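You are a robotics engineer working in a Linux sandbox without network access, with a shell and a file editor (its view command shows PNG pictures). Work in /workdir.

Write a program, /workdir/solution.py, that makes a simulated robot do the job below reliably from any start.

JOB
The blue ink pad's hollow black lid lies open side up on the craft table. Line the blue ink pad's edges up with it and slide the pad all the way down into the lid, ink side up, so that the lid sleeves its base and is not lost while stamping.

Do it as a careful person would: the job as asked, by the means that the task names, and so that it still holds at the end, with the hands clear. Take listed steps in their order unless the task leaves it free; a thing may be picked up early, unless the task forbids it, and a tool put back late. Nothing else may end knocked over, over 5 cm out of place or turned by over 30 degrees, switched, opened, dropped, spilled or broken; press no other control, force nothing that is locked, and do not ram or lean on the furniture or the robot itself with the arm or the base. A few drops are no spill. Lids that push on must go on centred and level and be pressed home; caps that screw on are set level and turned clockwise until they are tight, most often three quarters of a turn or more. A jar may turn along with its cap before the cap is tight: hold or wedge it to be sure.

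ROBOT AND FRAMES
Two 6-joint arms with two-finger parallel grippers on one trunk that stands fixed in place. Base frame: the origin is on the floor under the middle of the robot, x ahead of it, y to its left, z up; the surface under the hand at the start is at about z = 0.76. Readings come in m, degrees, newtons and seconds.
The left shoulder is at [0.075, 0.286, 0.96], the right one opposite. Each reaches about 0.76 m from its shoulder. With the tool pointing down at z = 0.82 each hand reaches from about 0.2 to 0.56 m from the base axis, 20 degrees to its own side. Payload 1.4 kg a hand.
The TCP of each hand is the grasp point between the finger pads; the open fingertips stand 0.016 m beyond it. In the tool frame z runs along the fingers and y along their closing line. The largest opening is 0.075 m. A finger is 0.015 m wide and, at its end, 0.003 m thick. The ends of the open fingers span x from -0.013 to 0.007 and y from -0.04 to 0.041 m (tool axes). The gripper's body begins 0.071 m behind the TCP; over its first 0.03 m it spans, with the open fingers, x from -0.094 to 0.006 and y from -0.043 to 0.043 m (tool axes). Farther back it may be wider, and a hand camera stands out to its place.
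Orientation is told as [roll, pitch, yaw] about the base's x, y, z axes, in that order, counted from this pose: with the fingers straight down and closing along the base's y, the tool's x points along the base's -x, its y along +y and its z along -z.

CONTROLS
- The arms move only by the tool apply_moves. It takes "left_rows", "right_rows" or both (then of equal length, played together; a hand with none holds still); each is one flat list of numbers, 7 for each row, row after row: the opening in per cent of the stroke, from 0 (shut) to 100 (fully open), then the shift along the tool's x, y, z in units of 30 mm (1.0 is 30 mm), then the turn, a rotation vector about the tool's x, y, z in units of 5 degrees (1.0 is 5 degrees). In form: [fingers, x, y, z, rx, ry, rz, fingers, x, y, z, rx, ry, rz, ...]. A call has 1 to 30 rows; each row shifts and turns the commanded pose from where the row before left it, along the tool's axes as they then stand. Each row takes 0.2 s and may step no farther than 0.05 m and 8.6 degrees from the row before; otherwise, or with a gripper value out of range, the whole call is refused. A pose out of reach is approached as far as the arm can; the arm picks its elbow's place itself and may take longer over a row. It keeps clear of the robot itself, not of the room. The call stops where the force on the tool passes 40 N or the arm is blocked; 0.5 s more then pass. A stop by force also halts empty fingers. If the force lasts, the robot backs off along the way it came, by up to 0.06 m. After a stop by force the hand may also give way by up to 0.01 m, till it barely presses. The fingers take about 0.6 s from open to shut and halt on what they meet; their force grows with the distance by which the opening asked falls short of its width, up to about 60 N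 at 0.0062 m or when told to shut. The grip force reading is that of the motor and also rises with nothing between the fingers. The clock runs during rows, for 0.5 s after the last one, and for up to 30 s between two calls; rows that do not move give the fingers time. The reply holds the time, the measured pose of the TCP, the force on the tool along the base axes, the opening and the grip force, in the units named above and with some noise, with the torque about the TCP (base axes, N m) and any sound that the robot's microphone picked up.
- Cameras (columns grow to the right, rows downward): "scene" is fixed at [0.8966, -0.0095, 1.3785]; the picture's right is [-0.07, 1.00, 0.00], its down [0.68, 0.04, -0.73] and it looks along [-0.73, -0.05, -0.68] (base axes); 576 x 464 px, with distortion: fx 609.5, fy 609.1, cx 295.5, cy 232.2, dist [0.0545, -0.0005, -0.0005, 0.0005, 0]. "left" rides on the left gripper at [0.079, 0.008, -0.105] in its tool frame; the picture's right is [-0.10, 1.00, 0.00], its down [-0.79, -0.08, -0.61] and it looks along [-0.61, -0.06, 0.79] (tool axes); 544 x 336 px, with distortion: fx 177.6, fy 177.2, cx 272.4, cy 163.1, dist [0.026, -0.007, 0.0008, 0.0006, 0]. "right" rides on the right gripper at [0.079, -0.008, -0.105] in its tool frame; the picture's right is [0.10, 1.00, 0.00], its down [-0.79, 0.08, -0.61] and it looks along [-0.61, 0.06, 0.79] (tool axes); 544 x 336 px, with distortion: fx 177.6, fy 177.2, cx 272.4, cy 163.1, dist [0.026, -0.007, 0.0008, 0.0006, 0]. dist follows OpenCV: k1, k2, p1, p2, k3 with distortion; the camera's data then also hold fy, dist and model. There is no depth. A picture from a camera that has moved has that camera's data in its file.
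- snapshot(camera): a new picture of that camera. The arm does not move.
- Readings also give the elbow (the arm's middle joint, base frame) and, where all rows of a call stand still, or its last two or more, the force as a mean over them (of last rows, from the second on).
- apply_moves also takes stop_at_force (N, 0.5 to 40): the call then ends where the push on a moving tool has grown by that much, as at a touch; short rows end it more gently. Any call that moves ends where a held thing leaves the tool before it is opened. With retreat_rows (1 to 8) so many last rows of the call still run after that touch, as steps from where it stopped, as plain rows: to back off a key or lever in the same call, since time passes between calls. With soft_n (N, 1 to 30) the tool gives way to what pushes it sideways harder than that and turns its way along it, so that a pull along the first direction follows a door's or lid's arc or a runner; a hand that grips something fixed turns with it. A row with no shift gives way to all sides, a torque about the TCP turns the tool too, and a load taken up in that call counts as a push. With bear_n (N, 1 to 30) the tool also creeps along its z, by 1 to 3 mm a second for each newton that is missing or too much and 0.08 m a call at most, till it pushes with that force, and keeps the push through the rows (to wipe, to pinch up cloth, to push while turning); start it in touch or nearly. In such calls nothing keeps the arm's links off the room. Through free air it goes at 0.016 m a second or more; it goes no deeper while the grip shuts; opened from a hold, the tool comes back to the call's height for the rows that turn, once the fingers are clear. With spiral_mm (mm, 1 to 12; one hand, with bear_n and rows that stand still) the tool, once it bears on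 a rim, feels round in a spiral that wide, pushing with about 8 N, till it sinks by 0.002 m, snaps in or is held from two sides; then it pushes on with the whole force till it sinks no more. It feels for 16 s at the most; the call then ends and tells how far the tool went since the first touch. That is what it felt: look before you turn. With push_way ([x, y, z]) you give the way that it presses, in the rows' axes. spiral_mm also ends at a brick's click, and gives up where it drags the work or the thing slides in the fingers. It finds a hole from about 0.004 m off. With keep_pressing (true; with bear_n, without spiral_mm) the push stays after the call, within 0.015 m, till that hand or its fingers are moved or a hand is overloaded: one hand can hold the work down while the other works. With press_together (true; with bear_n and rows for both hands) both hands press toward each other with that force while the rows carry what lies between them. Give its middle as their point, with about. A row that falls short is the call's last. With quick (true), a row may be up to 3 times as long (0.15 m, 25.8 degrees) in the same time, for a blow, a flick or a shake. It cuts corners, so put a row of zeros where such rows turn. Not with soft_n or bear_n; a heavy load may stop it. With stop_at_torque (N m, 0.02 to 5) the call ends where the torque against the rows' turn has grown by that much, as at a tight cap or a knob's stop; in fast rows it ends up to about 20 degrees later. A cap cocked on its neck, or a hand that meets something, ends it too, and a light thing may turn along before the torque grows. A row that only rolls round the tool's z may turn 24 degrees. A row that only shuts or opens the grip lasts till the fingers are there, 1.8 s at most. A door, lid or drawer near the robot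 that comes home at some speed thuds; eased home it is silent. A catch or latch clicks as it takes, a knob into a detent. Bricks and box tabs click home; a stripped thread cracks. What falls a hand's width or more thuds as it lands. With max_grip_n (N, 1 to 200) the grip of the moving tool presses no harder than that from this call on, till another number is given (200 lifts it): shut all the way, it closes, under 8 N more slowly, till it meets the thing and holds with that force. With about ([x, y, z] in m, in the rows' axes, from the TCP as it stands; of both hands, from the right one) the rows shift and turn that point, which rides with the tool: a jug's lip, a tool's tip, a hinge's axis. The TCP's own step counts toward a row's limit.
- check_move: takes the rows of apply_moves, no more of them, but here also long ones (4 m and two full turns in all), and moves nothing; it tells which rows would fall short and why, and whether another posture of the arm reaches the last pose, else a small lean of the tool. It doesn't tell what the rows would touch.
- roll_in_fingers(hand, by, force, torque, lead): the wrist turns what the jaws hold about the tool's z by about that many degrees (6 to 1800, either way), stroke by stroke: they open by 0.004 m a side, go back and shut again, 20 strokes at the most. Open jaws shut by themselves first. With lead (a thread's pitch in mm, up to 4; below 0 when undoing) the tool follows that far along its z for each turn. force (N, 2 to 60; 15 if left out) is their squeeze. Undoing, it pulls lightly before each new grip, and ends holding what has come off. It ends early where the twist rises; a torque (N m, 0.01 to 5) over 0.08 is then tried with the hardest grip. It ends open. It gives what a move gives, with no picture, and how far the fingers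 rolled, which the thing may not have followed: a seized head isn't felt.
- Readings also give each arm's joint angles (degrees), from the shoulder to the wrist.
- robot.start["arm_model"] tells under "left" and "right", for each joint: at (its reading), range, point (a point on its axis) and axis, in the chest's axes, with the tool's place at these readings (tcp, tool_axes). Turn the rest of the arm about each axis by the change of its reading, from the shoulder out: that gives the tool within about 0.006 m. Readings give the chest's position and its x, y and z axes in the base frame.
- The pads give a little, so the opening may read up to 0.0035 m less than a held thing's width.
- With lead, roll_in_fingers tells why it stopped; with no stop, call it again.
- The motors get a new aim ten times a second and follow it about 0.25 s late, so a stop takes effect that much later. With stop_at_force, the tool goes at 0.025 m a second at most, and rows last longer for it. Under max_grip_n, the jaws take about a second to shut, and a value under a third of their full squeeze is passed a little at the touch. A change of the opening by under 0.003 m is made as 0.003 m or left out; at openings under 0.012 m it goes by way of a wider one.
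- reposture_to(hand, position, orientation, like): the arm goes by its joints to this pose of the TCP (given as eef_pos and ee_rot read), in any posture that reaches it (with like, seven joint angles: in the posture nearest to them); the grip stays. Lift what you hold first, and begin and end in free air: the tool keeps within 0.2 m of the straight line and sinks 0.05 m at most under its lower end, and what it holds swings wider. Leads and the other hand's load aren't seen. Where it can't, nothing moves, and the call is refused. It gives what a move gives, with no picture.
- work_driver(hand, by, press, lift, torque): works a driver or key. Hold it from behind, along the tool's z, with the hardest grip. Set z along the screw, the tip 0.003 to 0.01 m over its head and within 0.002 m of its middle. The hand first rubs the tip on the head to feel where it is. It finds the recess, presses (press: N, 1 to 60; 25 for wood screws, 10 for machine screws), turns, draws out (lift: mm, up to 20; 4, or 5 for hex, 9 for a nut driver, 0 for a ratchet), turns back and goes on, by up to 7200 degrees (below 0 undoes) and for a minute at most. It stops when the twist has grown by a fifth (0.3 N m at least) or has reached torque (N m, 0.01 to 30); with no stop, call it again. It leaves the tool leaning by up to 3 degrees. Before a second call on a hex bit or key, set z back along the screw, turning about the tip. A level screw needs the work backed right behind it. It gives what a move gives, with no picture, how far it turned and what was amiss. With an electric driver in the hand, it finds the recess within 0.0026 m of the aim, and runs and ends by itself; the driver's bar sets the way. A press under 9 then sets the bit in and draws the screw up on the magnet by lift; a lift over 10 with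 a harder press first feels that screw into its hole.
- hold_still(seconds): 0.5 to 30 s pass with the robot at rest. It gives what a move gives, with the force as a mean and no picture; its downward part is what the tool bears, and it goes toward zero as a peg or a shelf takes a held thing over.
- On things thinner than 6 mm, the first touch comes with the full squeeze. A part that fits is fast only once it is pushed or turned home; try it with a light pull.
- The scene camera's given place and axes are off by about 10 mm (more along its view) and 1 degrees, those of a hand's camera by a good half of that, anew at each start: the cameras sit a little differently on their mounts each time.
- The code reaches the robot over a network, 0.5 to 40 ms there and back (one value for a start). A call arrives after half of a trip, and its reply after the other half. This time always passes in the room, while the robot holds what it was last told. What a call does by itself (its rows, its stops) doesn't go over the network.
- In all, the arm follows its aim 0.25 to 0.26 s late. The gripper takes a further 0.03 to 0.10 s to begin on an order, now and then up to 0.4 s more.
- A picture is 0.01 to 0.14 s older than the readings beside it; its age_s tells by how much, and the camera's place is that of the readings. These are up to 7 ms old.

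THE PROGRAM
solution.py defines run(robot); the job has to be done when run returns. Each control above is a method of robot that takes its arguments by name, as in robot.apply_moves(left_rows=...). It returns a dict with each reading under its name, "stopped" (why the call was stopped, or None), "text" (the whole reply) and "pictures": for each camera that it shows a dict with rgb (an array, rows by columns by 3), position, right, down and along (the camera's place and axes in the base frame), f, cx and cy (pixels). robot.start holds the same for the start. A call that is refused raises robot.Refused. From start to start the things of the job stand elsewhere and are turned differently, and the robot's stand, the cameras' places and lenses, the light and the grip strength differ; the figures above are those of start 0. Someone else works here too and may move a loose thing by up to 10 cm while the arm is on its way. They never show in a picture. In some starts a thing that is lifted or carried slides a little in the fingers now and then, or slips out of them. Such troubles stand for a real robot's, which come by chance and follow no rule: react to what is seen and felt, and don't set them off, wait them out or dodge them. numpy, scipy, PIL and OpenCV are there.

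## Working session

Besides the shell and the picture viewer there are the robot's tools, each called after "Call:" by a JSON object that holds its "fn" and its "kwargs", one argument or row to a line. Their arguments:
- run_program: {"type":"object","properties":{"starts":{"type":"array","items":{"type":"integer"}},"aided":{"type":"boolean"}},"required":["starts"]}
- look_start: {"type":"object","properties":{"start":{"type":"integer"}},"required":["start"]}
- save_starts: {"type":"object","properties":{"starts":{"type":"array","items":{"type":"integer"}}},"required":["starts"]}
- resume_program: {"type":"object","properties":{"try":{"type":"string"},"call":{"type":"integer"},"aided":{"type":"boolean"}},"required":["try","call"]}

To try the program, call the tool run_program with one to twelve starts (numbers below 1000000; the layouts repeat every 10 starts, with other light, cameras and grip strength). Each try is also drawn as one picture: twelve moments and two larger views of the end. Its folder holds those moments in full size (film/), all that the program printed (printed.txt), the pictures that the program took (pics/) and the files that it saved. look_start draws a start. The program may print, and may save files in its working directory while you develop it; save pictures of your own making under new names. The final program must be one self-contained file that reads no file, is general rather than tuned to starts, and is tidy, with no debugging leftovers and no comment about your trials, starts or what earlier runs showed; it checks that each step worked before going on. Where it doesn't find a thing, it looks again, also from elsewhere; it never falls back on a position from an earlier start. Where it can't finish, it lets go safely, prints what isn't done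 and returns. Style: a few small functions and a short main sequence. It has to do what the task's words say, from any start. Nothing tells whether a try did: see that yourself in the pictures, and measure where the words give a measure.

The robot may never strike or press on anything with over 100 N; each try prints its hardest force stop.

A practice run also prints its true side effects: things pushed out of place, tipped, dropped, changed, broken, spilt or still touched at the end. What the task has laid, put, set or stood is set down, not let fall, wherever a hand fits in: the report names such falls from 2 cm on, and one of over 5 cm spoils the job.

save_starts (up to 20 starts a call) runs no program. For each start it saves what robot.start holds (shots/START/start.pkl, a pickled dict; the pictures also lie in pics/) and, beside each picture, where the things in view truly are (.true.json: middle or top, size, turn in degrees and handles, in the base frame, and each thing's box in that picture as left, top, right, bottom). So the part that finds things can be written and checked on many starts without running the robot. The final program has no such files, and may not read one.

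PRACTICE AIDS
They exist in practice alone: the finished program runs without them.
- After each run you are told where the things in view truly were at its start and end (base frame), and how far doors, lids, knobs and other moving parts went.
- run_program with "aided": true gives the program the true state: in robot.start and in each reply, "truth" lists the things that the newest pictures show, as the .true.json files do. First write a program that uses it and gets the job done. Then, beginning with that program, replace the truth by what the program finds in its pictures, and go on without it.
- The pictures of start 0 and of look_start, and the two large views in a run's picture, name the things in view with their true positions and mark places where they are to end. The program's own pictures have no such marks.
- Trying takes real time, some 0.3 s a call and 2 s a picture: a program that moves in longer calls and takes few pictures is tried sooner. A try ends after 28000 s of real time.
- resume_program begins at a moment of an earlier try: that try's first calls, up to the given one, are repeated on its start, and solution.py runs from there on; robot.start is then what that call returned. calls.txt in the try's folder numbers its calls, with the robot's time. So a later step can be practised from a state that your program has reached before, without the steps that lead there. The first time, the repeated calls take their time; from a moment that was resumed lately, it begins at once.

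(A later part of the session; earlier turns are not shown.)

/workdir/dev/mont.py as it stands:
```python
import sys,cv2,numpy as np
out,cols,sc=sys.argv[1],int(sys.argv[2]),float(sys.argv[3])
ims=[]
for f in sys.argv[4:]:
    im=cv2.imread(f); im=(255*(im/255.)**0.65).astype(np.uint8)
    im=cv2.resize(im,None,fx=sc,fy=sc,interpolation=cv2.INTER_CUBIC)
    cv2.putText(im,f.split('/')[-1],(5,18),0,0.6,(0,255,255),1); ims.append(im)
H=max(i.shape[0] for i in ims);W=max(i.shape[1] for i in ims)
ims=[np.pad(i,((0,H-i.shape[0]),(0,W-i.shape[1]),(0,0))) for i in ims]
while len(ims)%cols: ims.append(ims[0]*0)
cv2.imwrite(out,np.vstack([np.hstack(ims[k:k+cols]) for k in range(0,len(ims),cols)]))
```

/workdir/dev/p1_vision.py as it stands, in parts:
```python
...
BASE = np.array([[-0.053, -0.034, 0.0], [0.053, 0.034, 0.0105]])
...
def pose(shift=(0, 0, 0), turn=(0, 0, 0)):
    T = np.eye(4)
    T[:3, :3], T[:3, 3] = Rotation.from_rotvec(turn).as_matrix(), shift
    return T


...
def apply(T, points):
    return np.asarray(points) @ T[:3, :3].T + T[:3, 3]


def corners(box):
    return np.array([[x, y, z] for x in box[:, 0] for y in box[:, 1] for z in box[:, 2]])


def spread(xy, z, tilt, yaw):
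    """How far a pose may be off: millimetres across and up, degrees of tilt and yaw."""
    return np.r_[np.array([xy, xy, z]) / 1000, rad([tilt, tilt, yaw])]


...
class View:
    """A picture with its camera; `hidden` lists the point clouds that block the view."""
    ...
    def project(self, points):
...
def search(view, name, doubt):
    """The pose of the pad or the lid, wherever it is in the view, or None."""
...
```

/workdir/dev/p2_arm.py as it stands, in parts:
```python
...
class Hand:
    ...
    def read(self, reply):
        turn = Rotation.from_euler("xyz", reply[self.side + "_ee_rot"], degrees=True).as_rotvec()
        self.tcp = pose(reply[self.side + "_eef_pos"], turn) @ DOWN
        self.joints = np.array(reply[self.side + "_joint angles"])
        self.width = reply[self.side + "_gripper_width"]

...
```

Call:
{"fn": "run_program", "kwargs": {
  "starts": [20,21,23,29],
  "aided": true
}}

```text
start 20: the program ran to its end; ended at 79 s after 96 calls; force stops 0; side effects: none; picture: runs/006_start20/film.png
truly, at the start (base frame, m): ink pad middle [0.41, -0.113, 0.767], turned -135.0 degrees; ink pad lid middle [0.53, -0.021, 0.765], turned -105.0 degrees; fine paint brush middle [0.492, -0.388, 0.763], turned -41.0 degrees; thin paint brush middle [0.5, -0.408, 0.764], turned -38.0 degrees; medium paint brush middle [0.52, -0.401, 0.765], turned -45.0 degrees; thick paint brush middle [0.494, -0.427, 0.766], turned -30.0 degrees; narrow brush towel middle [0.523, -0.412, 0.76], its own corners [[0.468, -0.304, 0.76], [0.413, -0.362, 0.76], [0.578, -0.52, 0.762], [0.633, -0.463, 0.761]], 100% lying open; practice card middle [0.601, -0.262, 0.76], turned -131.0 degrees; bottom-edge tape strip middle [0.36, -0.53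, 0.764], turned -121.0 degrees
truly, at the end (base frame, m): ink pad middle [0.515, -0.023, 0.773], turned -107.0 degrees; ink pad lid middle [0.515, -0.026, 0.765], turned -106.0 degrees; flat greeting card middle [0.686, -0.148, 0.76], turned -138.0 degrees; practice card middle [0.601, -0.262, 0.76], turned -131.0 degrees; soft dusting brush middle [0.814, -0.064, 0.77], turned -43.0 degrees; fine paint brush middle [0.492, -0.388, 0.763], turned -41.0 degrees; medium paint brush middle [0.52, -0.401, 0.765], turned -45.0 degrees; thin paint brush middle [0.5, -0.408, 0.764], turned -38.0 degrees; narrow brush towel middle [0.523, -0.412, 0.76], its own corners [[0.468, -0.304, 0.76], [0.413, -0.362, 0.76], [0.578, -0.52, 0.762], [0.633, -0.463, 0.761]], 100% lying open; thick paint brush middle [0.494, -0.427, 0.766], turned -30.0 degrees; sketching pencil middle [0.679, -0.424, 0.763], turned -53.0 degrees
truly, parts that move: mixing flap turns from 0 (shut) to 180 (open) degrees: 180 at the start, 180 to 180 on the way, 180 at the end
.1 -0.1  0.2] F [-1.8, -2.0, -0.3] w 0.0671 elbow 54.9
#57 t 51.8 go right [ 0.5296 -0.0268  0.7921] x3 err [ 0.2 -0.   1.5] [-0.   0.   0.2] F [11.2, 5.4, -0.6] w 0.0671 elbow 55.4
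#58 t 52.6 go right [ 0.5276 -0.0272  0.7921] x1 err [ 1.1 -0.1  0.8] [-0.   0.1 -0.1] F [11.3, 5.9, -0.7] w 0.0671 elbow 56.8
#63 t 56.4 go right [ 0.5257 -0.0276  0.7921] x5 err [-0.8 -0.5 -0.9] [ 0.1 -0.1 -0.2] F [5.6, 3.2, -0.8] w 0.0671 elbow 57.9
#66 t 58.6 go right [ 0.5237 -0.0281  0.7921] x3 err [-0.7 -0.5 -0.1] [ 0.3 -0.4 -0.1] F [6.8, 3.9, -0.8] w 0.0671 elbow 59.5
#71 t 62.4 go right [ 0.5217 -0.0285  0.7921] x5 err [-1.2 -0.6  0. ] [ 0.2 -0.3  0. ] F [8.7, 4.3, 1.3] w 0.0671 elbow 60.3
  #72 snap right ink pad: [0.523, -0.023, 0.778] yaw -105.0 tilt 5 z [0.766, 0.789] ink pad lid: [0.521, -0.025, 0.765] yaw -105.0 tilt 0 z [0.76, 0.771]
#74 t 63.9 go right [ 0.5219 -0.0285  0.791 ] x2 err [-0.8  0.4 -1. ] [ 0.2  0.  -0. ] F [-7.3, -4.0, 1.1] w 0.0671 elbow 58.1
#82 t 69.8 go right [ 0.522  -0.0285  0.7898] x8 err [-1.6 -1.  -1. ] [ 0.1 -0.2 -0. ] F [3.3, 1.7, 4.0] w 0.0671 elbow 55.2
#86 t 72.8 go right [ 0.5221 -0.0285  0.7887] x4 err [-0.9 -0.6 -0.1] [-0.  -0.1 -0. ] F [2.4, 2.1, 4.9] w 0.0671 elbow 52.7
#88 t 74.3 go right [ 0.5222 -0.0285  0.7875] x2 err [ 0.5 -0.9  0.3] [-0.1  0.1  0.2] F [-11.6, -5.5, 3.8] w 0.0671 elbow 49.6
#89 t 75.0 go right [ 0.5223 -0.0286  0.7863] x1 err [-0.5 -0.4 -0.7] [ 0.1  0.1 -0. ] F [-5.9, -2.6, 4.2] w 0.0671 elbow 47.1
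  #90 snap right ink pad: [0.522, -0.021, 0.774] yaw -105.0 tilt 4 z [0.763, 0.785] ink pad lid: [0.52, -0.024, 0.765] yaw -105.0 tilt 0 z [0.76, 0.771]
grip 100 0.0749 0.0
  #92 snap right ink pad: [0.52, -0.021, 0.773] yaw -105.0 tilt 5 z [0.761, 0.785] ink pad lid: [0.518, -0.025, 0.765] yaw -105.0 tilt 0 z [0.76, 0.77]
#95 t 79.2 go right [ 0.5229 -0.0288  0.82  ] x3 err [-3.4 -1.7 -4.5] [ 0.7 -0.6 -0.5] F [11.1, 6.2, -0.1] w 0.075 elbow 42.0
  #96 snap right ink pad: [0.515, -0.023, 0.773] yaw -107.0 tilt 5 z [0.761, 0.785] ink pad lid: [0.515, -0.026, 0.765] yaw -106.0 tilt 0 z [0.76, 0.77]
    fit ink_edges r4 n 42 share 0.20 moved [3.  2.2 5.1] [ 0.5 -0.4 -0.6]
    fit ink_edges r10 n 214 share 1.00 moved [-3.6  7.2  6.3] [-0.6 -5.4 -2. ]
    fit lid_edges r4 n 101 share 0.39 moved [-1.9  3.5  1.9] [ 0.8 -0.4 -0.5]
    fit lid_edges r10 n 203 share 0.79 moved [5.8 7.2 2. ] [ 0.9 -1.2 -0.5]
    fit lid_edges r20 n 206 share 0.80 moved [-7.2  7.3  1.8] [ 0.5 -1.5 -0.7]
END [ 3.8 -0.1  5.8] [-1.  -3.9 -1.3]

start 21: the program ran to its end; ended at 29 s after 27 calls; force stops 0; side effects: none; picture: runs/006_start21/film.png
truly, at the start (base frame, m): ink pad middle [0.445, -0.148, 0.767], turned -135.0 degrees; ink pad lid middle [0.566, -0.057, 0.765], turned -105.0 degrees; fine paint brush middle [0.527, -0.423, 0.763], turned -41.0 degrees; thin paint brush middle [0.535, -0.443, 0.764], turned -38.0 degrees; practice card middle [0.636, -0.297, 0.76], turned -131.0 degrees; medium paint brush middle [0.555, -0.436, 0.765], turned -45.0 degrees; thick paint brush middle [0.529, -0.463, 0.766], turned -30.0 degrees; narrow brush towel middle [0.558, -0.448, 0.76], its own corners [[0.503, -0.34, 0.76], [0.448, -0.397, 0.76], [0.613,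 -0.556, 0.762], [0.668, -0.498, 0.761]], 100% lying open; bottom-edge tape strip middle [0.396, -0.565, 0.764], turned -121.0 degrees; left-edge tape strip middle [0.484, -0.556, 0.764], turned 149.0 degrees; flat greeting card middle [0.721, -0.184, 0.76], turned -138.0 degrees; white wax crayon middle [0.453, -0.588, 0.768], turned 48.0 degrees; watercolour card middle [0.455, -0.602, 0.764], turned -121.0 degrees; small craft mat middle [0.456, -0.603, 0.762], turned -121.0 degrees; large craft mat middle [0.446, -0.605, 0.761], turned -133.0 degrees
truly, at the end (base frame, m): ink pad middle [0.462, -0.117, 0.772], turned -124.0 degrees; ink pad lid middle [0.566, -0.056, 0.765], turned -105.0 degrees; practice card middle [0.636, -0.297, 0.76], turned -131.0 degrees; flat greeting card middle [0.721, -0.184, 0.76], turned -138.0 degrees; fine paint brush middle [0.527, -0.423, 0.763], turned -41.0 degrees; medium paint brush middle [0.555, -0.436, 0.765], turned -45.0 degrees; thin paint brush middle [0.535, -0.443, 0.764], turned -38.0 degrees; narrow brush towel middle [0.558, -0.448, 0.76], its own corners [[0.503, -0.34, 0.76], [0.448, -0.397, 0.76], [0.613, -0.556, 0.762], [0.668, -0.498, 0.761]], 100% lying open; thick paint brush middle [0.529, -0.463, 0.766], turned -30.0 degrees; soft dusting brush middle [0.849, -0.1, 0.77], turned -43.0 degrees; sketching pencil middle [0.714, -0.46, 0.763], turned -53.0 degrees
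232] x2 err [-0.2  0.2  1.4] [ 0.1 -0.1 -0.5] F [1.8, -0.1, 1.9] w 0.0749 elbow 116.7
  #11 snap right ink pad: [0.445, -0.148, 0.767] yaw -135.0 tilt 0 z [0.76, 0.774] ink pad lid: [0.566, -0.057, 0.765] yaw -105.0 tilt 0 z [0.76, 0.77]
    fit pad_edges r4 n 413 share 1.00 moved [-0.5  0.9  0.4] [ 0.  -0.2 -0. ]
#12 t 16.6 go right [ 0.4402 -0.1503  0.8055] x1 err [-0.6  0.2 -1.2] [ 0.2  0.2 -0.2] F [0.2, -0.7, 2.4] w 0.0749 elbow 118.1
  #13 snap right ink pad: [0.445, -0.148, 0.767] yaw -135.0 tilt 0 z [0.76, 0.774] ink pad lid: [0.566, -0.057, 0.765] yaw -105.0 tilt 0 z [0.76, 0.77]
    fit pad_edges r4 n 413 share 1.00 moved [-0.5 -0.   0.4] [ 0.1  0.  -0.1]
#14 t 17.6 go right [ 0.4402 -0.1508  0.7959] x1 err [-0.1  0.6  0.1] [ 0.1 -0.  -0.2] F [-2.4, -1.4, 3.1] w 0.0749 elbow 119.0
  #15 snap right ink pad: [0.445, -0.148, 0.767] yaw -135.0 tilt 0 z [0.76, 0.774] ink pad lid: [0.566, -0.057, 0.765] yaw -105.0 tilt 0 z [0.76, 0.77]
    fit pad_edges r4 n 413 share 1.00 moved [-0.4 -0.1 -0.4] [ 0.1  0.  -0.1]
#16 t 18.5 go right [ 0.4402 -0.1513  0.7895] x1 err [-0.5 -0.2  0.3] [ 0.3 -0.1 -0.1] F [0.1, 0.6, 2.3] w 0.0749 elbow 119.3
  #17 snap right ink pad: [0.445, -0.148, 0.767] yaw -135.0 tilt 0 z [0.76, 0.774] ink pad lid: [0.566, -0.057, 0.765] yaw -105.0 tilt 0 z [0.76, 0.77]
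    fit pad_edges r4 n 398 share 0.96 moved [-0.5 -0.4  0.1] [ 0.1  0.  -0.1]
#20 t 20.8 go right [ 0.4403 -0.152   0.7856] x3 err [ 0.5 -0.2  1. ] [-0.2 -0.  -0.1] F [0.3, -0.3, 0.4] w 0.0749 elbow 119.3
  #21 snap right ink pad: [0.445, -0.148, 0.767] yaw -135.0 tilt 0 z [0.76, 0.774] ink pad lid: [0.566, -0.057, 0.765] yaw -105.0 tilt 0 z [0.76, 0.77]
    fit pad_edges r4 n 372 share 0.96 moved [0.9 1.8 0.4] [-0.   0.   0.3]
#22 t 21.5 go right [ 0.4397 -0.1501  0.784 ] x1 err [-0.4  0.5 -0.2] [-0.3 -0.1  0.1] F [0.9, -0.6, 0.5] w 0.0749 elbow 119.3
  #23 snap right ink pad: [0.445, -0.148, 0.767] yaw -135.0 tilt 0 z [0.76, 0.774] ink pad lid: [0.566, -0.057, 0.765] yaw -105.0 tilt 0 z [0.76, 0.77]
    fit pad_edges r4 n 393 share 0.95 moved [-0.1  0.3 -0.2] [-0. -0.  0.]
grip 0 0.0669 28.9
#26 t 25.6 go right [ 0.4402 -0.1488  0.8068] x2 err [-0.7 -0.4 -1.3] [0.1 0.3 0.2] F [0.3, -0.1, -2.0] w 0.0669 elbow 117.7
#27 t 29.1 go right [ 0.4765 -0.0315  0.8062] x1 err [ 58.1  -4.2 -47.8] [10.6 -1.6 16.8] F [1.8, 0.4, -0.6] w 0.0141 elbow 107.3
the right arm was stopped: stopped in row 9 (right hand): the held thing left the tool; the commanded pose is now the measured one

start 23: the program ran to its end; ended at 18 s after 11 calls; force stops 0; side effects: none; picture: runs/006_start23/film.png
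truly, at the start (base frame, m): ink pad middle [0.41, -0.042, 0.767], turned -135.0 degrees; ink pad lid middle [0.53, 0.05, 0.765], turned -105.0 degrees; fine paint brush middle [0.492, -0.317, 0.763], turned -41.0 degrees; thin paint brush middle [0.5, -0.337, 0.764], turned -38.0 degrees; medium paint brush middle [0.52, -0.33, 0.765], turned -45.0 degrees; thick paint brush middle [0.494, -0.357, 0.766], turned -30.0 degrees; practice card middle [0.601, -0.191, 0.76], turned -131.0 degrees; narrow brush towel middle [0.523, -0.342, 0.76], its own corners [[0.468, -0.234, 0.76], [0.413, -0.291, 0.76], [0.578, -0.45, 0.762], [0.633, -0.392, 0.761]], 100% lying open; bottom-edge tape strip middle [0.36, -0.459, 0.764], turned -121.0 degrees; left-edge tape strip middle [0.449, -0.45, 0.764], turned 149.0 degrees; white wax crayon middle [0.418, -0.482, 0.768], turned 48.0 degrees; watercolour card middle [0.419, -0.496, 0.764], turned -121.0 degrees; large craft mat middle [0.41, -0.499, 0.761], turned -133.0 degrees; small craft mat middle [0.421, -0.497, 0.762], turned -121.0 degrees; flat greeting card middle [0.686, -0.078, 0.76], turned -138.0 degrees
truly, at the end (base frame, m): ink pad middle [0.385, -0.102, 0.767], turned -134.0 degrees; ink pad lid middle [0.53, 0.05, 0.765], turned -105.0 degrees; bottom-edge tape strip middle [0.36, -0.459, 0.764], turned -121.0 degrees; practice card middle [0.601, -0.191, 0.76], turned -131.0 degrees; white wax crayon middle [0.418, -0.482, 0.768], turned 48.0 degrees; large craft mat middle [0.41, -0.499, 0.761], turned -133.0 degrees; watercolour card middle [0.419, -0.496, 0.764], turned -121.0 degrees; crimson paint pan middle [0.24, -0.57, 0.766], turned -146.0 degrees; small craft mat middle [0.421, -0.497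, 0.762], turned -121.0 degrees; left-edge tape strip middle [0.449, -0.45, 0.764], turned 149.0 degrees; mixing flap middle [0.175, -0.558, 0.771], turned to 180.0 degrees (shut 0.0, open 180.0); right-edge tape strip middle [0.392, -0.543, 0.764], turned 149.0 degrees; flat greeting card middle [0.686, -0.078, 0.76], turned -138.0 degrees; dark violet paint pan middle [0.223, -0.582, 0.766], turned -146.0 degrees; fine paint brush middle [0.492, -0.317, 0.763], turned -41.0 degrees; teal paint pan middle [0.259, -0.6, 0.766], turned -146.0 degrees
truly, parts that move: mixing flap turns from 0 (shut) to 180 (open) degrees: 180 at the start, 180 to 180 on the way, 180 at the end
#1 t 0.7 go left [0.3112 0.1166 0.9922] x1 err [ 0. -0.  0.] [-0. -0. -0.] F [-0.1, 0.7, -0.2] w 0.0751 elbow 82.9
#2 t 3.3 go left [0.28 0.4  0.98] x1 err [ 2.  -1.8 -0.1] [-0.1  0.3 -0.1] F [-2.9, -2.5, -1.1] w 0.0751 elbow 102.7
#3 t 4.0 go right [ 0.3049 -0.1337  0.9619] x1 err [ 0.1  0.  -0.1] [0.  0.1 0. ] F [-0.6, 0.0, -0.4] w 0.0751 elbow 93.8
#4 t 6.3 go right [ 0.28 -0.4   0.98] x1 err [1.  0.2 0.2] [ 0.4 -0.3  0.2] F [-1.3, 1.4, -0.4] w 0.0751 elbow 103.0
  #5 snap scene ink pad: [0.41, -0.042, 0.767] yaw -135.0 tilt 0 z [0.76, 0.774] ink pad lid: [0.53, 0.05, 0.765] yaw -105.0 tilt 0 z [0.76, 0.77]
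    fit pad_edges r10 n 342 share 0.98 moved [11.5 -9.2 10.3] [-0.8  1.  -0.1]
    fit lid_edges r10 n 251 share 1.00 moved [ 1.3 -3.7  7.9] [-0.5  1.1 -7.7]
#6 t 14.4 go left [ 0.4227 -0.0539  0.8613] x1 err [-4.  -1.  -7.1] [ 0.9 -0.4  0.4] F [-10.1, 8.3, -0.5] w 0.0751 elbow 36.2
  #7 snap left ink pad: [0.41, -0.042, 0.767] yaw -135.0 tilt 0 z [0.76, 0.774] ink pad lid: [0.53, 0.05, 0.765] yaw -105.0 tilt 0 z [0.76, 0.77]
    fit finger_edges r20 n 172 share 1.00 moved [-8.3  0.2  9. ] [ 0.2  0.4 -0.4]
    fit finger_edges r14 n 172 share 1.00 moved [-8.3  0.2  9. ] [ 0.2  0.4 -0.4]
    fit finger_edges r7 n 172 share 1.00 moved [-8.3  0.2  9. ] [ 0.2  0.4 -0.4]
  #8 snap left ink pad: [0.41, -0.042, 0.767] yaw -135.0 tilt 0 z [0.76, 0.774] ink pad lid: [0.53, 0.05, 0.765] yaw -105.0 tilt 0 z [0.76, 0.77]
    fit pad_edges r4 n 17 share 0.04 moved [1.5 0.6 3.5] [-0.  -0.4 -1.6]
    fit pad_edges r10 n 414 share 1.00 moved [-7.4 13.9 -8.5] [-0.  -0.4 -1.9]
#10 t 18.1 go left [ 0.4075 -0.0488  0.8227] x2 err [ 0.1 -0.3 -0. ] [ 0.1  0.1 -0.3] F [7.7, -5.8, 0.3] w 0.0751 elbow 55.0
  #11 snap left ink pad: [0.385, -0.102, 0.767] yaw -134.0 tilt 0 z [0.76, 0.774] ink pad lid: [0.53, 0.05, 0.765] yaw -105.0 tilt 0 z [0.76, 0.77]
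    fit pad_edges r4 n 2 share 0.00 moved [-0.  -1.2  0.3] [0. 0. 0.]
    fit pad_edges r10 n 4 share 0.01 moved [ 0.   2.3 -0.5] [-0.   0.   0.1]
    fit pad_edges r20 n 4 share 0.01 moved [ 0.   2.3 -0.5] [-0.   0.   0.1]
the pad is no longer where it was

start 29: the program ran to its end; ended at 33 s after 30 calls; force stops 0; side effects: none; picture: runs/006_start29/film.png
truly, at the start (base frame, m): ink pad middle [0.516, 0.064, 0.767], turned -135.0 degrees; ink pad lid middle [0.636, 0.156, 0.765], turned -105.0 degrees; bottom-edge tape strip middle [0.466, -0.353, 0.764], turned -121.0 degrees; fine paint brush middle [0.598, -0.211, 0.763], turned -41.0 degrees; thin paint brush middle [0.606, -0.231, 0.764], turned -38.0 degrees
truly, at the end (base frame, m): ink pad middle [0.522, 0.083, 0.767], turned -130.0 degrees; ink pad lid middle [0.636, 0.156, 0.765], turned -105.0 degrees; mixing flap middle [0.281, -0.452, 0.771], turned to 180.0 degrees (shut 0.0, open 180.0); dark violet paint pan middle [0.329, -0.476, 0.766], turned -146.0 degrees; crimson paint pan middle [0.346, -0.464, 0.766], turned -146.0 degrees; orange pan of yellow paint middle [0.313, -0.486, 0.766], turned -146.0 degrees; pink paint pan middle [0.295, -0.499, 0.766], turned -146.0 degrees; dark indigo paint pan middle [0.281, -0.508, 0.766], turned -146.0 degrees; watercolour tin middle [0.317, -0.505, 0.766], turned -146.0 degrees; brown paint pan middle [0.268, -0.517, 0.766], turned -146.0 degrees; ochre paint pan middle [0.349, -0.505, 0.766], turned -146.0 degrees; teal paint pan middle [0.365, -0.494, 0.766], turned -146.0 degrees; blue paint pan middle [0.334, -0.515, 0.766], turned -146.0 degrees; olive pan of lemon paint middle [0.319, -0.525, 0.766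], turned -146.0 degrees; red paint pan middle [0.305, -0.534, 0.766], turned -146.0 degrees; practice card middle [0.707, -0.085, 0.76], turned -131.0 degrees
truly, parts that move: mixing flap turns from 0 (shut) to 180 (open) degrees: 180 at the start, 180 to 180 on the way, 180 at the end
 -1.2 -2.3]
#10 t 19.1 go left [0.5167 0.0545 0.8254] x2 err [0.9 0.2 2.3] [ 0.3 -0.2 -0.1] F [1.5, -1.9, -1.6] w 0.0751 elbow 51.0
  #11 snap left ink pad: [0.516, 0.064, 0.767] yaw -135.0 tilt 0 z [0.76, 0.774] ink pad lid: [0.636, 0.156, 0.765] yaw -105.0 tilt 0 z [0.76, 0.77]
    fit pad_edges r4 n 414 share 1.00 moved [-2.4 -3.4 -0.9] [ 0.  -0.1  0.2]
#13 t 20.9 go left [0.5164 0.0578 0.8063] x2 err [-0.1 -1.  -0.3] [-0.2 -0.  -0.1] F [6.6, -4.7, -0.7] w 0.0751 elbow 56.7
  #14 snap left ink pad: [0.516, 0.064, 0.767] yaw -135.0 tilt 0 z [0.76, 0.774] ink pad lid: [0.636, 0.156, 0.765] yaw -105.0 tilt 0 z [0.76, 0.77]
    fit pad_edges r4 n 414 share 1.00 moved [-0.2 -0.5  0. ] [-0.4 -0.1  0. ]
#16 t 22.8 go left [0.5166 0.0577 0.7964] x2 err [ 0.3  1.1 -1.3] [-0.2 -0.1  0.4] F [-0.1, -0.1, 1.5] w 0.0751 elbow 55.3
  #17 snap left ink pad: [0.516, 0.064, 0.767] yaw -135.0 tilt 0 z [0.76, 0.774] ink pad lid: [0.636, 0.156, 0.765] yaw -105.0 tilt 0 z [0.76, 0.77]
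    fit pad_edges r4 n 413 share 1.00 moved [ 0.3 -0.5 -0.8] [-0.3  0.1 -0.1]
#19 t 24.4 go left [0.5162 0.0575 0.7895] x2 err [ 0.4  0.8 -0.5] [-0.1 -0.1 -0.1] F [-2.3, 1.8, 1.1] w 0.0751 elbow 55.4
  #20 snap left ink pad: [0.516, 0.064, 0.767] yaw -135.0 tilt 0 z [0.76, 0.774] ink pad lid: [0.636, 0.156, 0.765] yaw -105.0 tilt 0 z [0.76, 0.77]
    fit pad_edges r4 n 402 share 0.97 moved [ 0.5 -0.5 -0.3] [ 0.1 -0.  -0. ]
#21 t 25.2 go left [0.5155 0.0573 0.7852] x1 err [ 0.2 -0.8  0.2] [ 0.2 -0.2 -0.1] F [0.1, -0.5, 1.0] w 0.0751 elbow 56.4
  #22 snap left ink pad: [0.516, 0.064, 0.767] yaw -135.0 tilt 0 z [0.76, 0.774] ink pad lid: [0.636, 0.156, 0.765] yaw -105.0 tilt 0 z [0.76, 0.77]
    fit pad_edges r4 n 381 share 0.92 moved [ 0.4  0.2 -0.1] [-0.2 -0.  -0.1]
#25 t 27.3 go left [0.5154 0.0568 0.7832] x3 err [ 0.1  0.8 -0.4] [-0.1 -0.   0. ] F [-5.3, 2.7, 1.1] w 0.0751 elbow 56.2
  #26 snap left ink pad: [0.516, 0.064, 0.767] yaw -135.0 tilt 0 z [0.76, 0.774] ink pad lid: [0.636, 0.156, 0.765] yaw -105.0 tilt 0 z [0.76, 0.77]
    fit pad_edges r4 n 379 share 0.92 moved [ 1.  -0.1  0.1] [ 0.2  0.  -0.1]
grip 0 0.0672 28.7
#29 t 31.3 go left [0.5161 0.0571 0.8058] x2 err [0.1 0.6 1.1] [ 0.5 -0.1 -0. ] F [-2.6, 3.1, -2.3] w 0.0672 elbow 52.6
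#30 t 33.1 go left [0.5533 0.1658 0.8072] x1 err [-82.9  -2.5   4. ] [ 0.6 -0.4 21.6] F [-1.4, 0.8, -1.3] w 0.0527 elbow 54.0
the left arm was stopped: stopped in row 7 (left hand): the held thing left the tool; the commanded pose is now the measured one
```

```bash
cd /workdir && sed -n '/grip 0/,$p' runs/006_start20/printed.txt | cut -c1-180 | head -48; python3 dev/ov.py 006_start20 $(grep -B1 'fit ink' runs/006_start20/printed.txt | grep snap | tail -4 | sed 's/ *#\([0-9]*\).*/\1/' | paste -sd,)
```

```text
grip 0 0.0671 28.3
#32 t 30.0 go right [ 0.4075 -0.1191  0.8022] x2 err [ 1.6  0.1 -0.4] [-0.   0.3  0.2] F [0.6, 0.4, -2.5] w 0.0671 elbow 110.0
#34 t 36.1 go right [0.435  0.0006 0.805 ] x2 err [-0.5 -0.  -0.3] [-0.   0.1 -0.3] F [-5.7, -3.7, -1.0] w 0.0671 elbow 78.7
  #35 snap right ink pad: [0.435, 0.006, 0.791] yaw -105.0 tilt 1 z [0.783, 0.799] ink pad lid: [0.53, -0.021, 0.765] yaw -105.0 tilt 0 z [0.76, 0.77]
    fit ink_edges r4 n 175 share 0.87 moved [0.  0.  0.3] [-0.  -0.2 -0.1]
    fit lid_edges r4 n 148 share 0.61 moved [ 2.7 -8.2  0.8] [0.6 0.1 0.5]
    fit lid_edges r10 n 174 share 0.72 moved [ 2.6 -8.1  1. ] [0.7 0.2 0.5]
    fit lid_edges r20 n 174 share 0.72 moved [ 2.6 -8.1  1. ] [0.7 0.2 0.5]
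#37 t 39.1 go right [ 0.4764 -0.0072  0.8068] x2 err [-1.  -0.4  0.9] [-0.1 -0.1 -0.1] F [-1.6, -0.6, 0.0] w 0.0671 elbow 72.4
  #38 snap right ink pad: [0.476, 0.001, 0.792] yaw -104.0 tilt 4 z [0.781, 0.804] ink pad lid: [0.53, -0.021, 0.765] yaw -105.0 tilt 0 z [0.76, 0.77]
    fit ink_edges r4 n 182 share 0.91 moved [ 0.1 -0.3 -0.2] [ 0.  -0.1 -0.1]
    fit lid_edges r4 n 150 share 0.89 moved [-4.  -2.7  0.3] [-0.1 -0.  -0.2]
#40 t 41.7 go right [ 0.5071 -0.0178  0.8039] x2 err [ 0.3 -0.8 -0.7] [ 0.3  0.  -0. ] F [-5.6, -3.6, 0.0] w 0.0671 elbow 63.4
  #41 snap right ink pad: [0.507, -0.012, 0.791] yaw -105.0 tilt 5 z [0.779, 0.802] ink pad lid: [0.53, -0.021, 0.765] yaw -105.0 tilt 0 z [0.76, 0.77]
    fit ink_edges r4 n 182 share 0.92 moved [ 0.2 -0.3 -0.1] [-0.  0. -0.]
    fit lid_edges r4 n 128 share 0.93 moved [-1.2  0.9  0.4] [-0.1 -0.   0. ]
#42 t 42.9 go right [ 0.5223 -0.0225  0.8013] x1 err [-0.6  1.2  1.1] [-0.2 -0.1  0.1] F [-8.4, -3.8, -0.2] w 0.0671 elbow 57.6
  #43 snap right ink pad: [0.52, -0.014, 0.786] yaw -105.0 tilt 4 z [0.775, 0.798] ink pad lid: [0.53, -0.021, 0.765] yaw -105.0 tilt 0 z [0.76, 0.77]
    fit ink_edges r4 n 180 share 0.91 moved [-0.4  0.   0.1] [-0. -0. -0.]
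    fit lid_edges r4 n 121 share 0.99 moved [-1.4 -0.4  0.3] [-0.  -0.  -0.1]
#44 t 44.1 go right [ 0.5341 -0.0261  0.7983] x1 err [-0.8  0.5 -0.5] [-0.1 -0.1  0.1] F [-6.4, -2.9, 0.1] w 0.0671 elbow 52.3
  #45 snap right ink pad: [0.533, -0.018, 0.785] yaw -105.0 tilt 4 z [0.774, 0.796] ink pad lid: [0.53, -0.021, 0.765] yaw -105.0 tilt 0 z [0.76, 0.77]
    fit ink_edges r4 n 182 share 0.92 moved [-0.  0. -0.] [-0.  0. -0.]
    fit lid_edges r4 n 76 share 1.00 moved [-0.7 -0.  -0. ] [ 0.  0. -0.]
#48 t 46.4 go right [ 0.534  -0.0268  0.7949] x3 err [ 0.  -0.   0.2] [ 0.1  0.  -0.3] F [0.9, 0.2, 1.0] w 0.0671 elbow 52.9
  #49 snap right ink pad: [0.534, -0.02, 0.78] yaw -105.0 tilt 4 z [0.769, 0.792] ink pad lid: [0.53, -0.021, 0.765] yaw -105.0 tilt 0 z [0.76, 0.77]
    fit ink_edges r4 n 183 share 0.91 moved [ 0.2  0.3 -0.1] [-0.   0.1  0. ]
    fit lid_edges r4 n 84 share 1.00 moved [0.8 1.  0.2] [-0.   0.   0.1]
#50 t 47.2 go right [ 0.5335 -0.026   0.7922] x1 err [ 0.6 -0.2 -0.4] [-0.1  0.2 -0.1] F [2.3, 1.5, 0.9] w 0.0671 elbow 52.8
  #51 snap right ink pad: [0.533, -0.02, 0.778] yaw -105.0 tilt 4 z [0.767, 0.789] ink pad lid: [0.53, -0.021, 0.765] yaw -105.0 tilt 0 z [0.76, 0.771]
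    fit ink_edges r4 n 176 share 0.89 moved [ 0.1 -0.3  0.1] [ 0.  -0.1  0. ]
    fit lid_edges r4 n 87 share 0.98 moved [ 0.1 -0.4  0.1] [ 0.   0.  -0.1]
#54 t 49.5 go right [ 0.5316 -0.0264  0.7921] x3 err [0.2 0.4 0.2] [ 0.1 -0.1  0.2] F [-1.8, -2.0, -0.3] w 0.0671 elbow 54.9
#57 t 51.8 go right [ 0.5296 -0.0268  0.7921] x3 err [ 0.2 -0.   1.5] [-0.   0.   0.2] F [11.2, 5.4, -0.6] w 0.0671 elbow 55.4
#58 t 52.6 go right [ 0.5276 -0.0272  0.7921] x1 err [ 1.1 -0.1  0.8] [-0.   0.1 -0.1] F [11.3, 5.9, -0.7] w 0.0671 elbow 56.8
#63 t 56.4 go right [ 0.5257 -0.0276  0.7921] x5 err [-0.8 -0.5 -0.9] [ 0.1 -0.1 -0.2] F [5.6, 3.2, -0.8] w 0.0671 elbow 57.9
#66 t 58.6 go right [ 0.5237 -0.0281  0.7921] x3 err [-0.7 -0.5 -0.1] [ 0.3 -0.4 -0.1] F [6.8, 3.9, -0.8] w 0.0671 elbow 59.5
#71 t 62.4 go right [ 0.5217 -0.0285  0.7921] x5 err [-1.2 -0.6  0. ] [ 0.2 -0.3  0. ] F [8.7, 4.3, 1.3] w 0.0671 elbow 60.3
  #72 snap right ink pad: [0.523, -0.023, 0.778] yaw -105.0 tilt 5 z [0.766, 0.789] ink pad lid: [0.521, -0.025, 0.765] yaw -105.0 tilt 0 z [0.76, 0.771]
#74 t 63.9 go right [ 0.5219 -0.0285  0.791 ] x2 err [-0.8  0.4 -1. ] [ 0.2  0.  -0. ] F [-7.3, -4.0, 1.1] w 0.0671 elbow 58.1
#82 t 69.8 go right [ 0.522  -0.0285  0.7898] x8 err [-1.6 -1.  -1. ] [ 0.1 -0.2 -0. ] F [3.3, 1.7, 4.0] w 0.0671 elbow 55.2
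#86 t 72.8 go right [ 0.5221 -0.0285  0.7887] x4 err [-0.9 -0.6 -0.1] [-0.  -0.1 -0. ] F [2.4, 2.1, 4.9] w 0.0671 elbow 52.7
#88 t 74.3 go right [ 0.5222 -0.0285  0.7875] x2 err [ 0.5 -0.9  0.3] [-0.1  0.1  0.2] F [-11.6, -5.5, 3.8] w 0.0671 elbow 49.6
#89 t 75.0 go right [ 0.5223 -0.0286  0.7863] x1 err [-0.5 -0.4 -0.7] [ 0.1  0.1 -0. ] F [-5.9, -2.6, 4.2] w 0.0671 elbow 47.1
  #90 snap right ink pad: [0.522, -0.021, 0.774] yaw -105.0 tilt 4 z [0.763, 0.785] ink pad lid: [0.52, -0.024, 0.765] yaw -105.0 tilt 0 z [0.76, 0.771]
grip 100 0.0749 0.0
  #92 snap right ink pad: [0.52, -0.021, 0.773] yaw -105.0 tilt 5 z [0.761, 0.785] ink pad lid: [0.518, -0.025, 0.765] yaw -105.0 tilt 0 z [0.76, 0.77]
#95 t 79.2 go right [ 0.5229 -0.0288  0.82  ] x3 err [-3.4 -1.7 -4.5] [ 0.7 -0.6 -0.5] F [11.1, 6.2, -0.1] w 0.075 elbow 42.0
```

View /workdir/v.png

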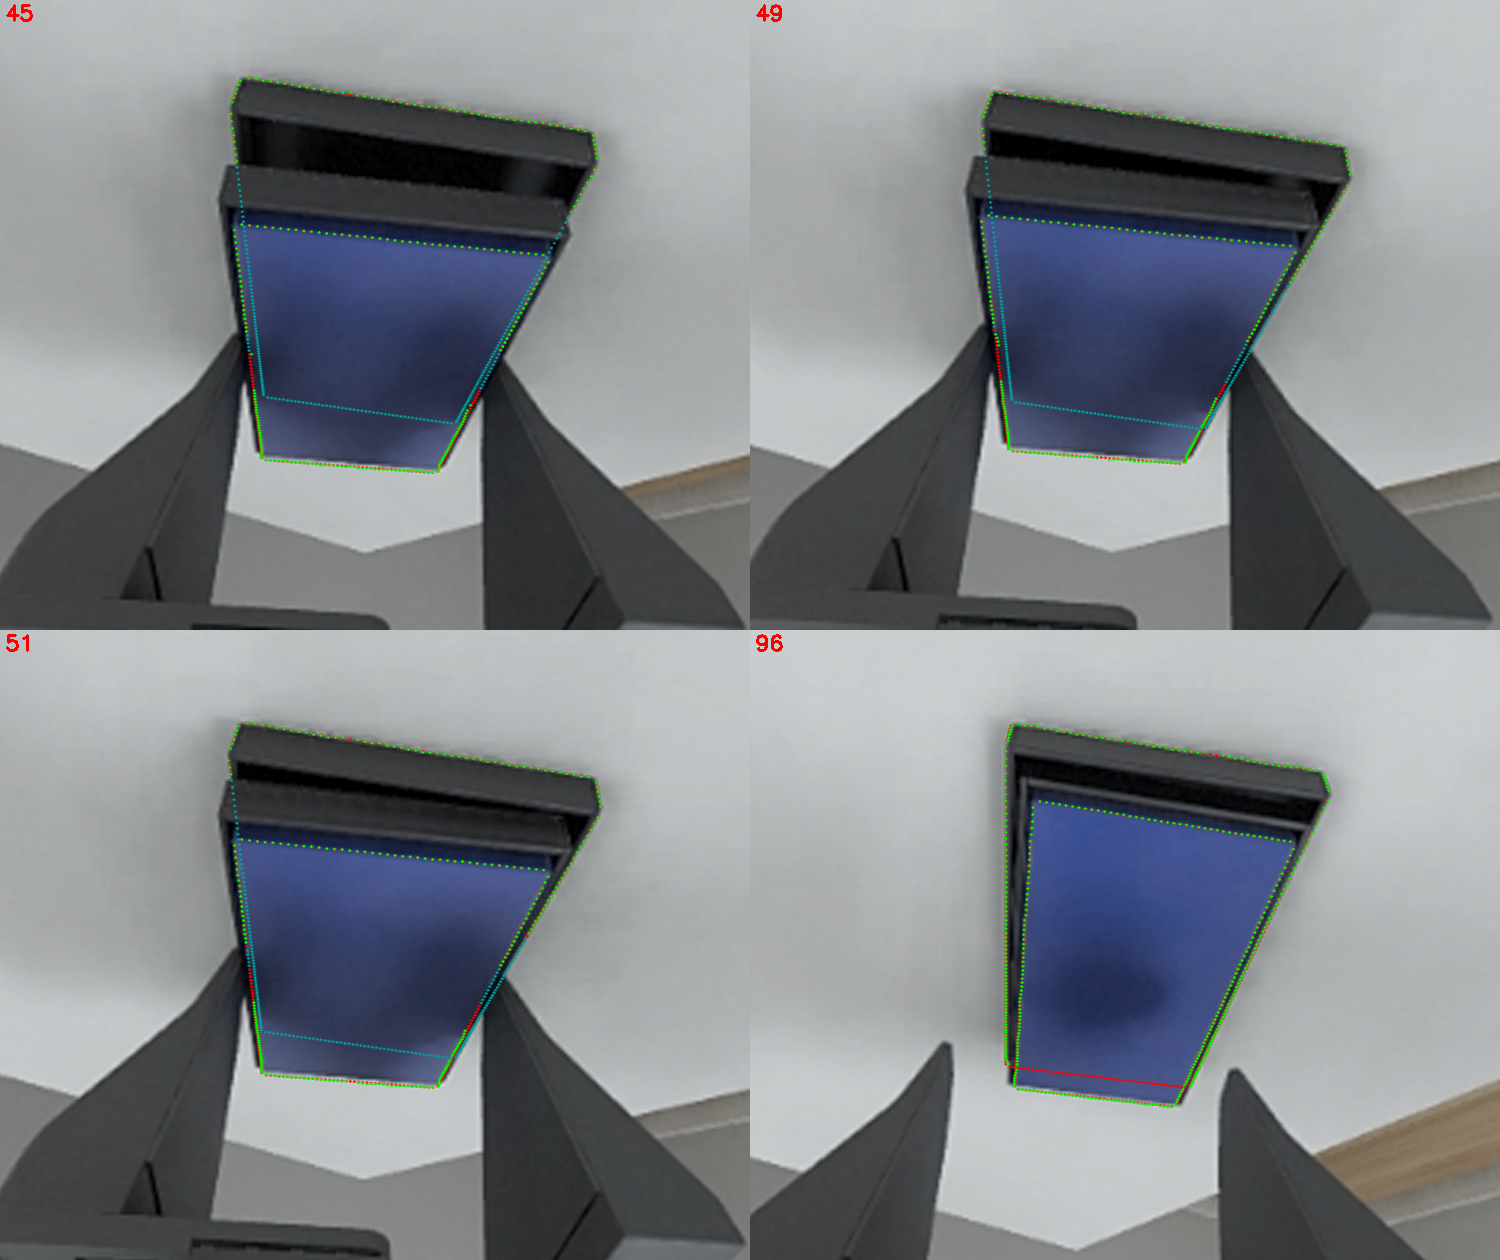

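```bash
cd /workdir && ls runs/006_start21/film runs/006_start29/film; cat runs/006_start21/calls.txt | tail -5 | cut -c1-300; python3 dev/mont.py v.png 2 1.2 $(ls runs/006_start21/film/* | tail -3 | head -2) $(ls runs/006_start29/film/* | tail -3 | head -2)
```

```text
runs/006_start21/film:
00_0s.png
01_6s.png
02_6s.png
03_6s.png
04_12s.png
05_12s.png
06_18s.png
07_18s.png
08_23s.png
09_29s.png
10_29s.png
11_29s.png

runs/006_start29/film:
00_0s.png
01_6s.png
02_6s.png
03_6s.png
04_15s.png
05_15s.png
06_21s.png
07_21s.png
08_27s.png
09_33s.png
10_33s.png
11_33s.png
23 21.6 s snapshot
24 23.1 s apply_moves
25 24.4 s apply_moves
26 25.6 s apply_moves
27 29.1 s apply_moves
```

View /workdir/v.png

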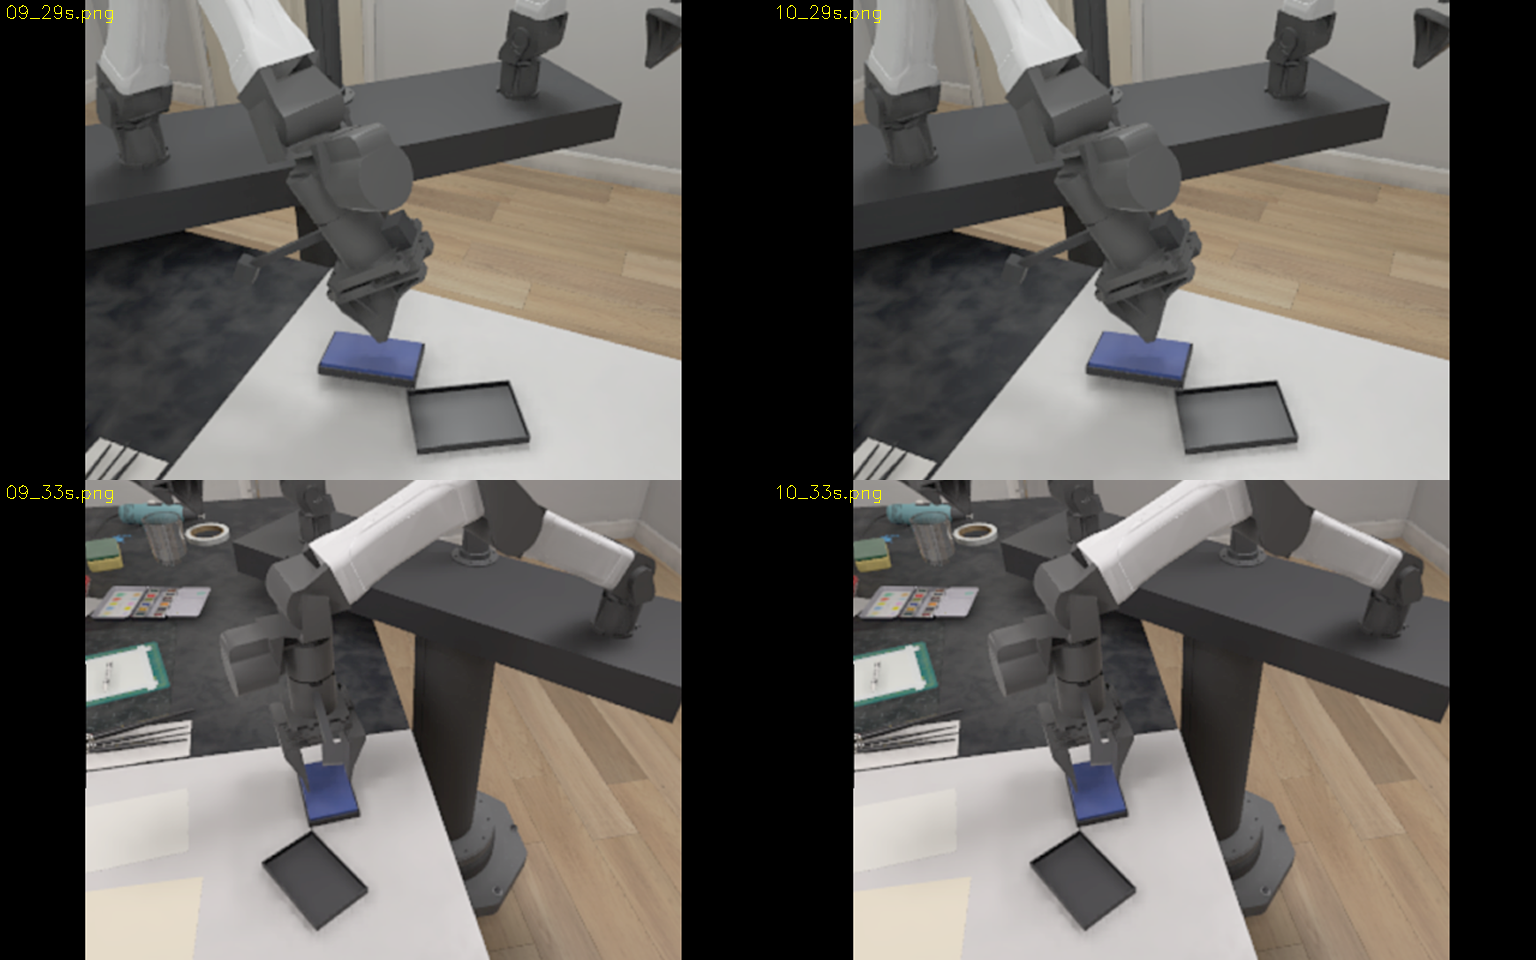

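```bash
cd /workdir && python3 - <<'E'
exec(open('dev/p1_vision.py').read())
import pickle
s=pickle.load(open('shots/26/start.pkl','rb')) if False else pickle.load(open('shots/6/start.pkl','rb'))
v=View(s['pictures']['scene'])
x,y=np.meshgrid(np.arange(0.15,0.85,.001),np.arange(0.45,-0.35,-.001))
P=np.stack([x,y,np.full_like(x,.76)],-1);pad=search(v,'pad',spread(20,10,1,10));lid=search(v,'lid',spread(20,10,1,10))
P[...,2]=lid[2,3]
im=cv2.remap(s['pictures']['scene']['rgb'][...,::-1].copy(),v.project(P).astype(np.float32),None,1)
def draw(T,c):
    q=apply(T,corners(BASE)[[0,2,6,4]]);cv2.polylines(im,[np.c_[(q[:,0]-.15)*1000,(.45-q[:,1])*1000].astype(np.int32)],True,c,1)
if lid[1,0]<0: lid=lid@pose(turn=[0,0,np.pi])
draw(lid@pose([0,.09,0]),(0,0,255));draw(lid@pose([0,.055,0]),(0,160,0));draw(lid@pose([-.06,.03,0]),(255,0,0))
cv2.imwrite('v.png',im)
E
```

```text
(no output)
```

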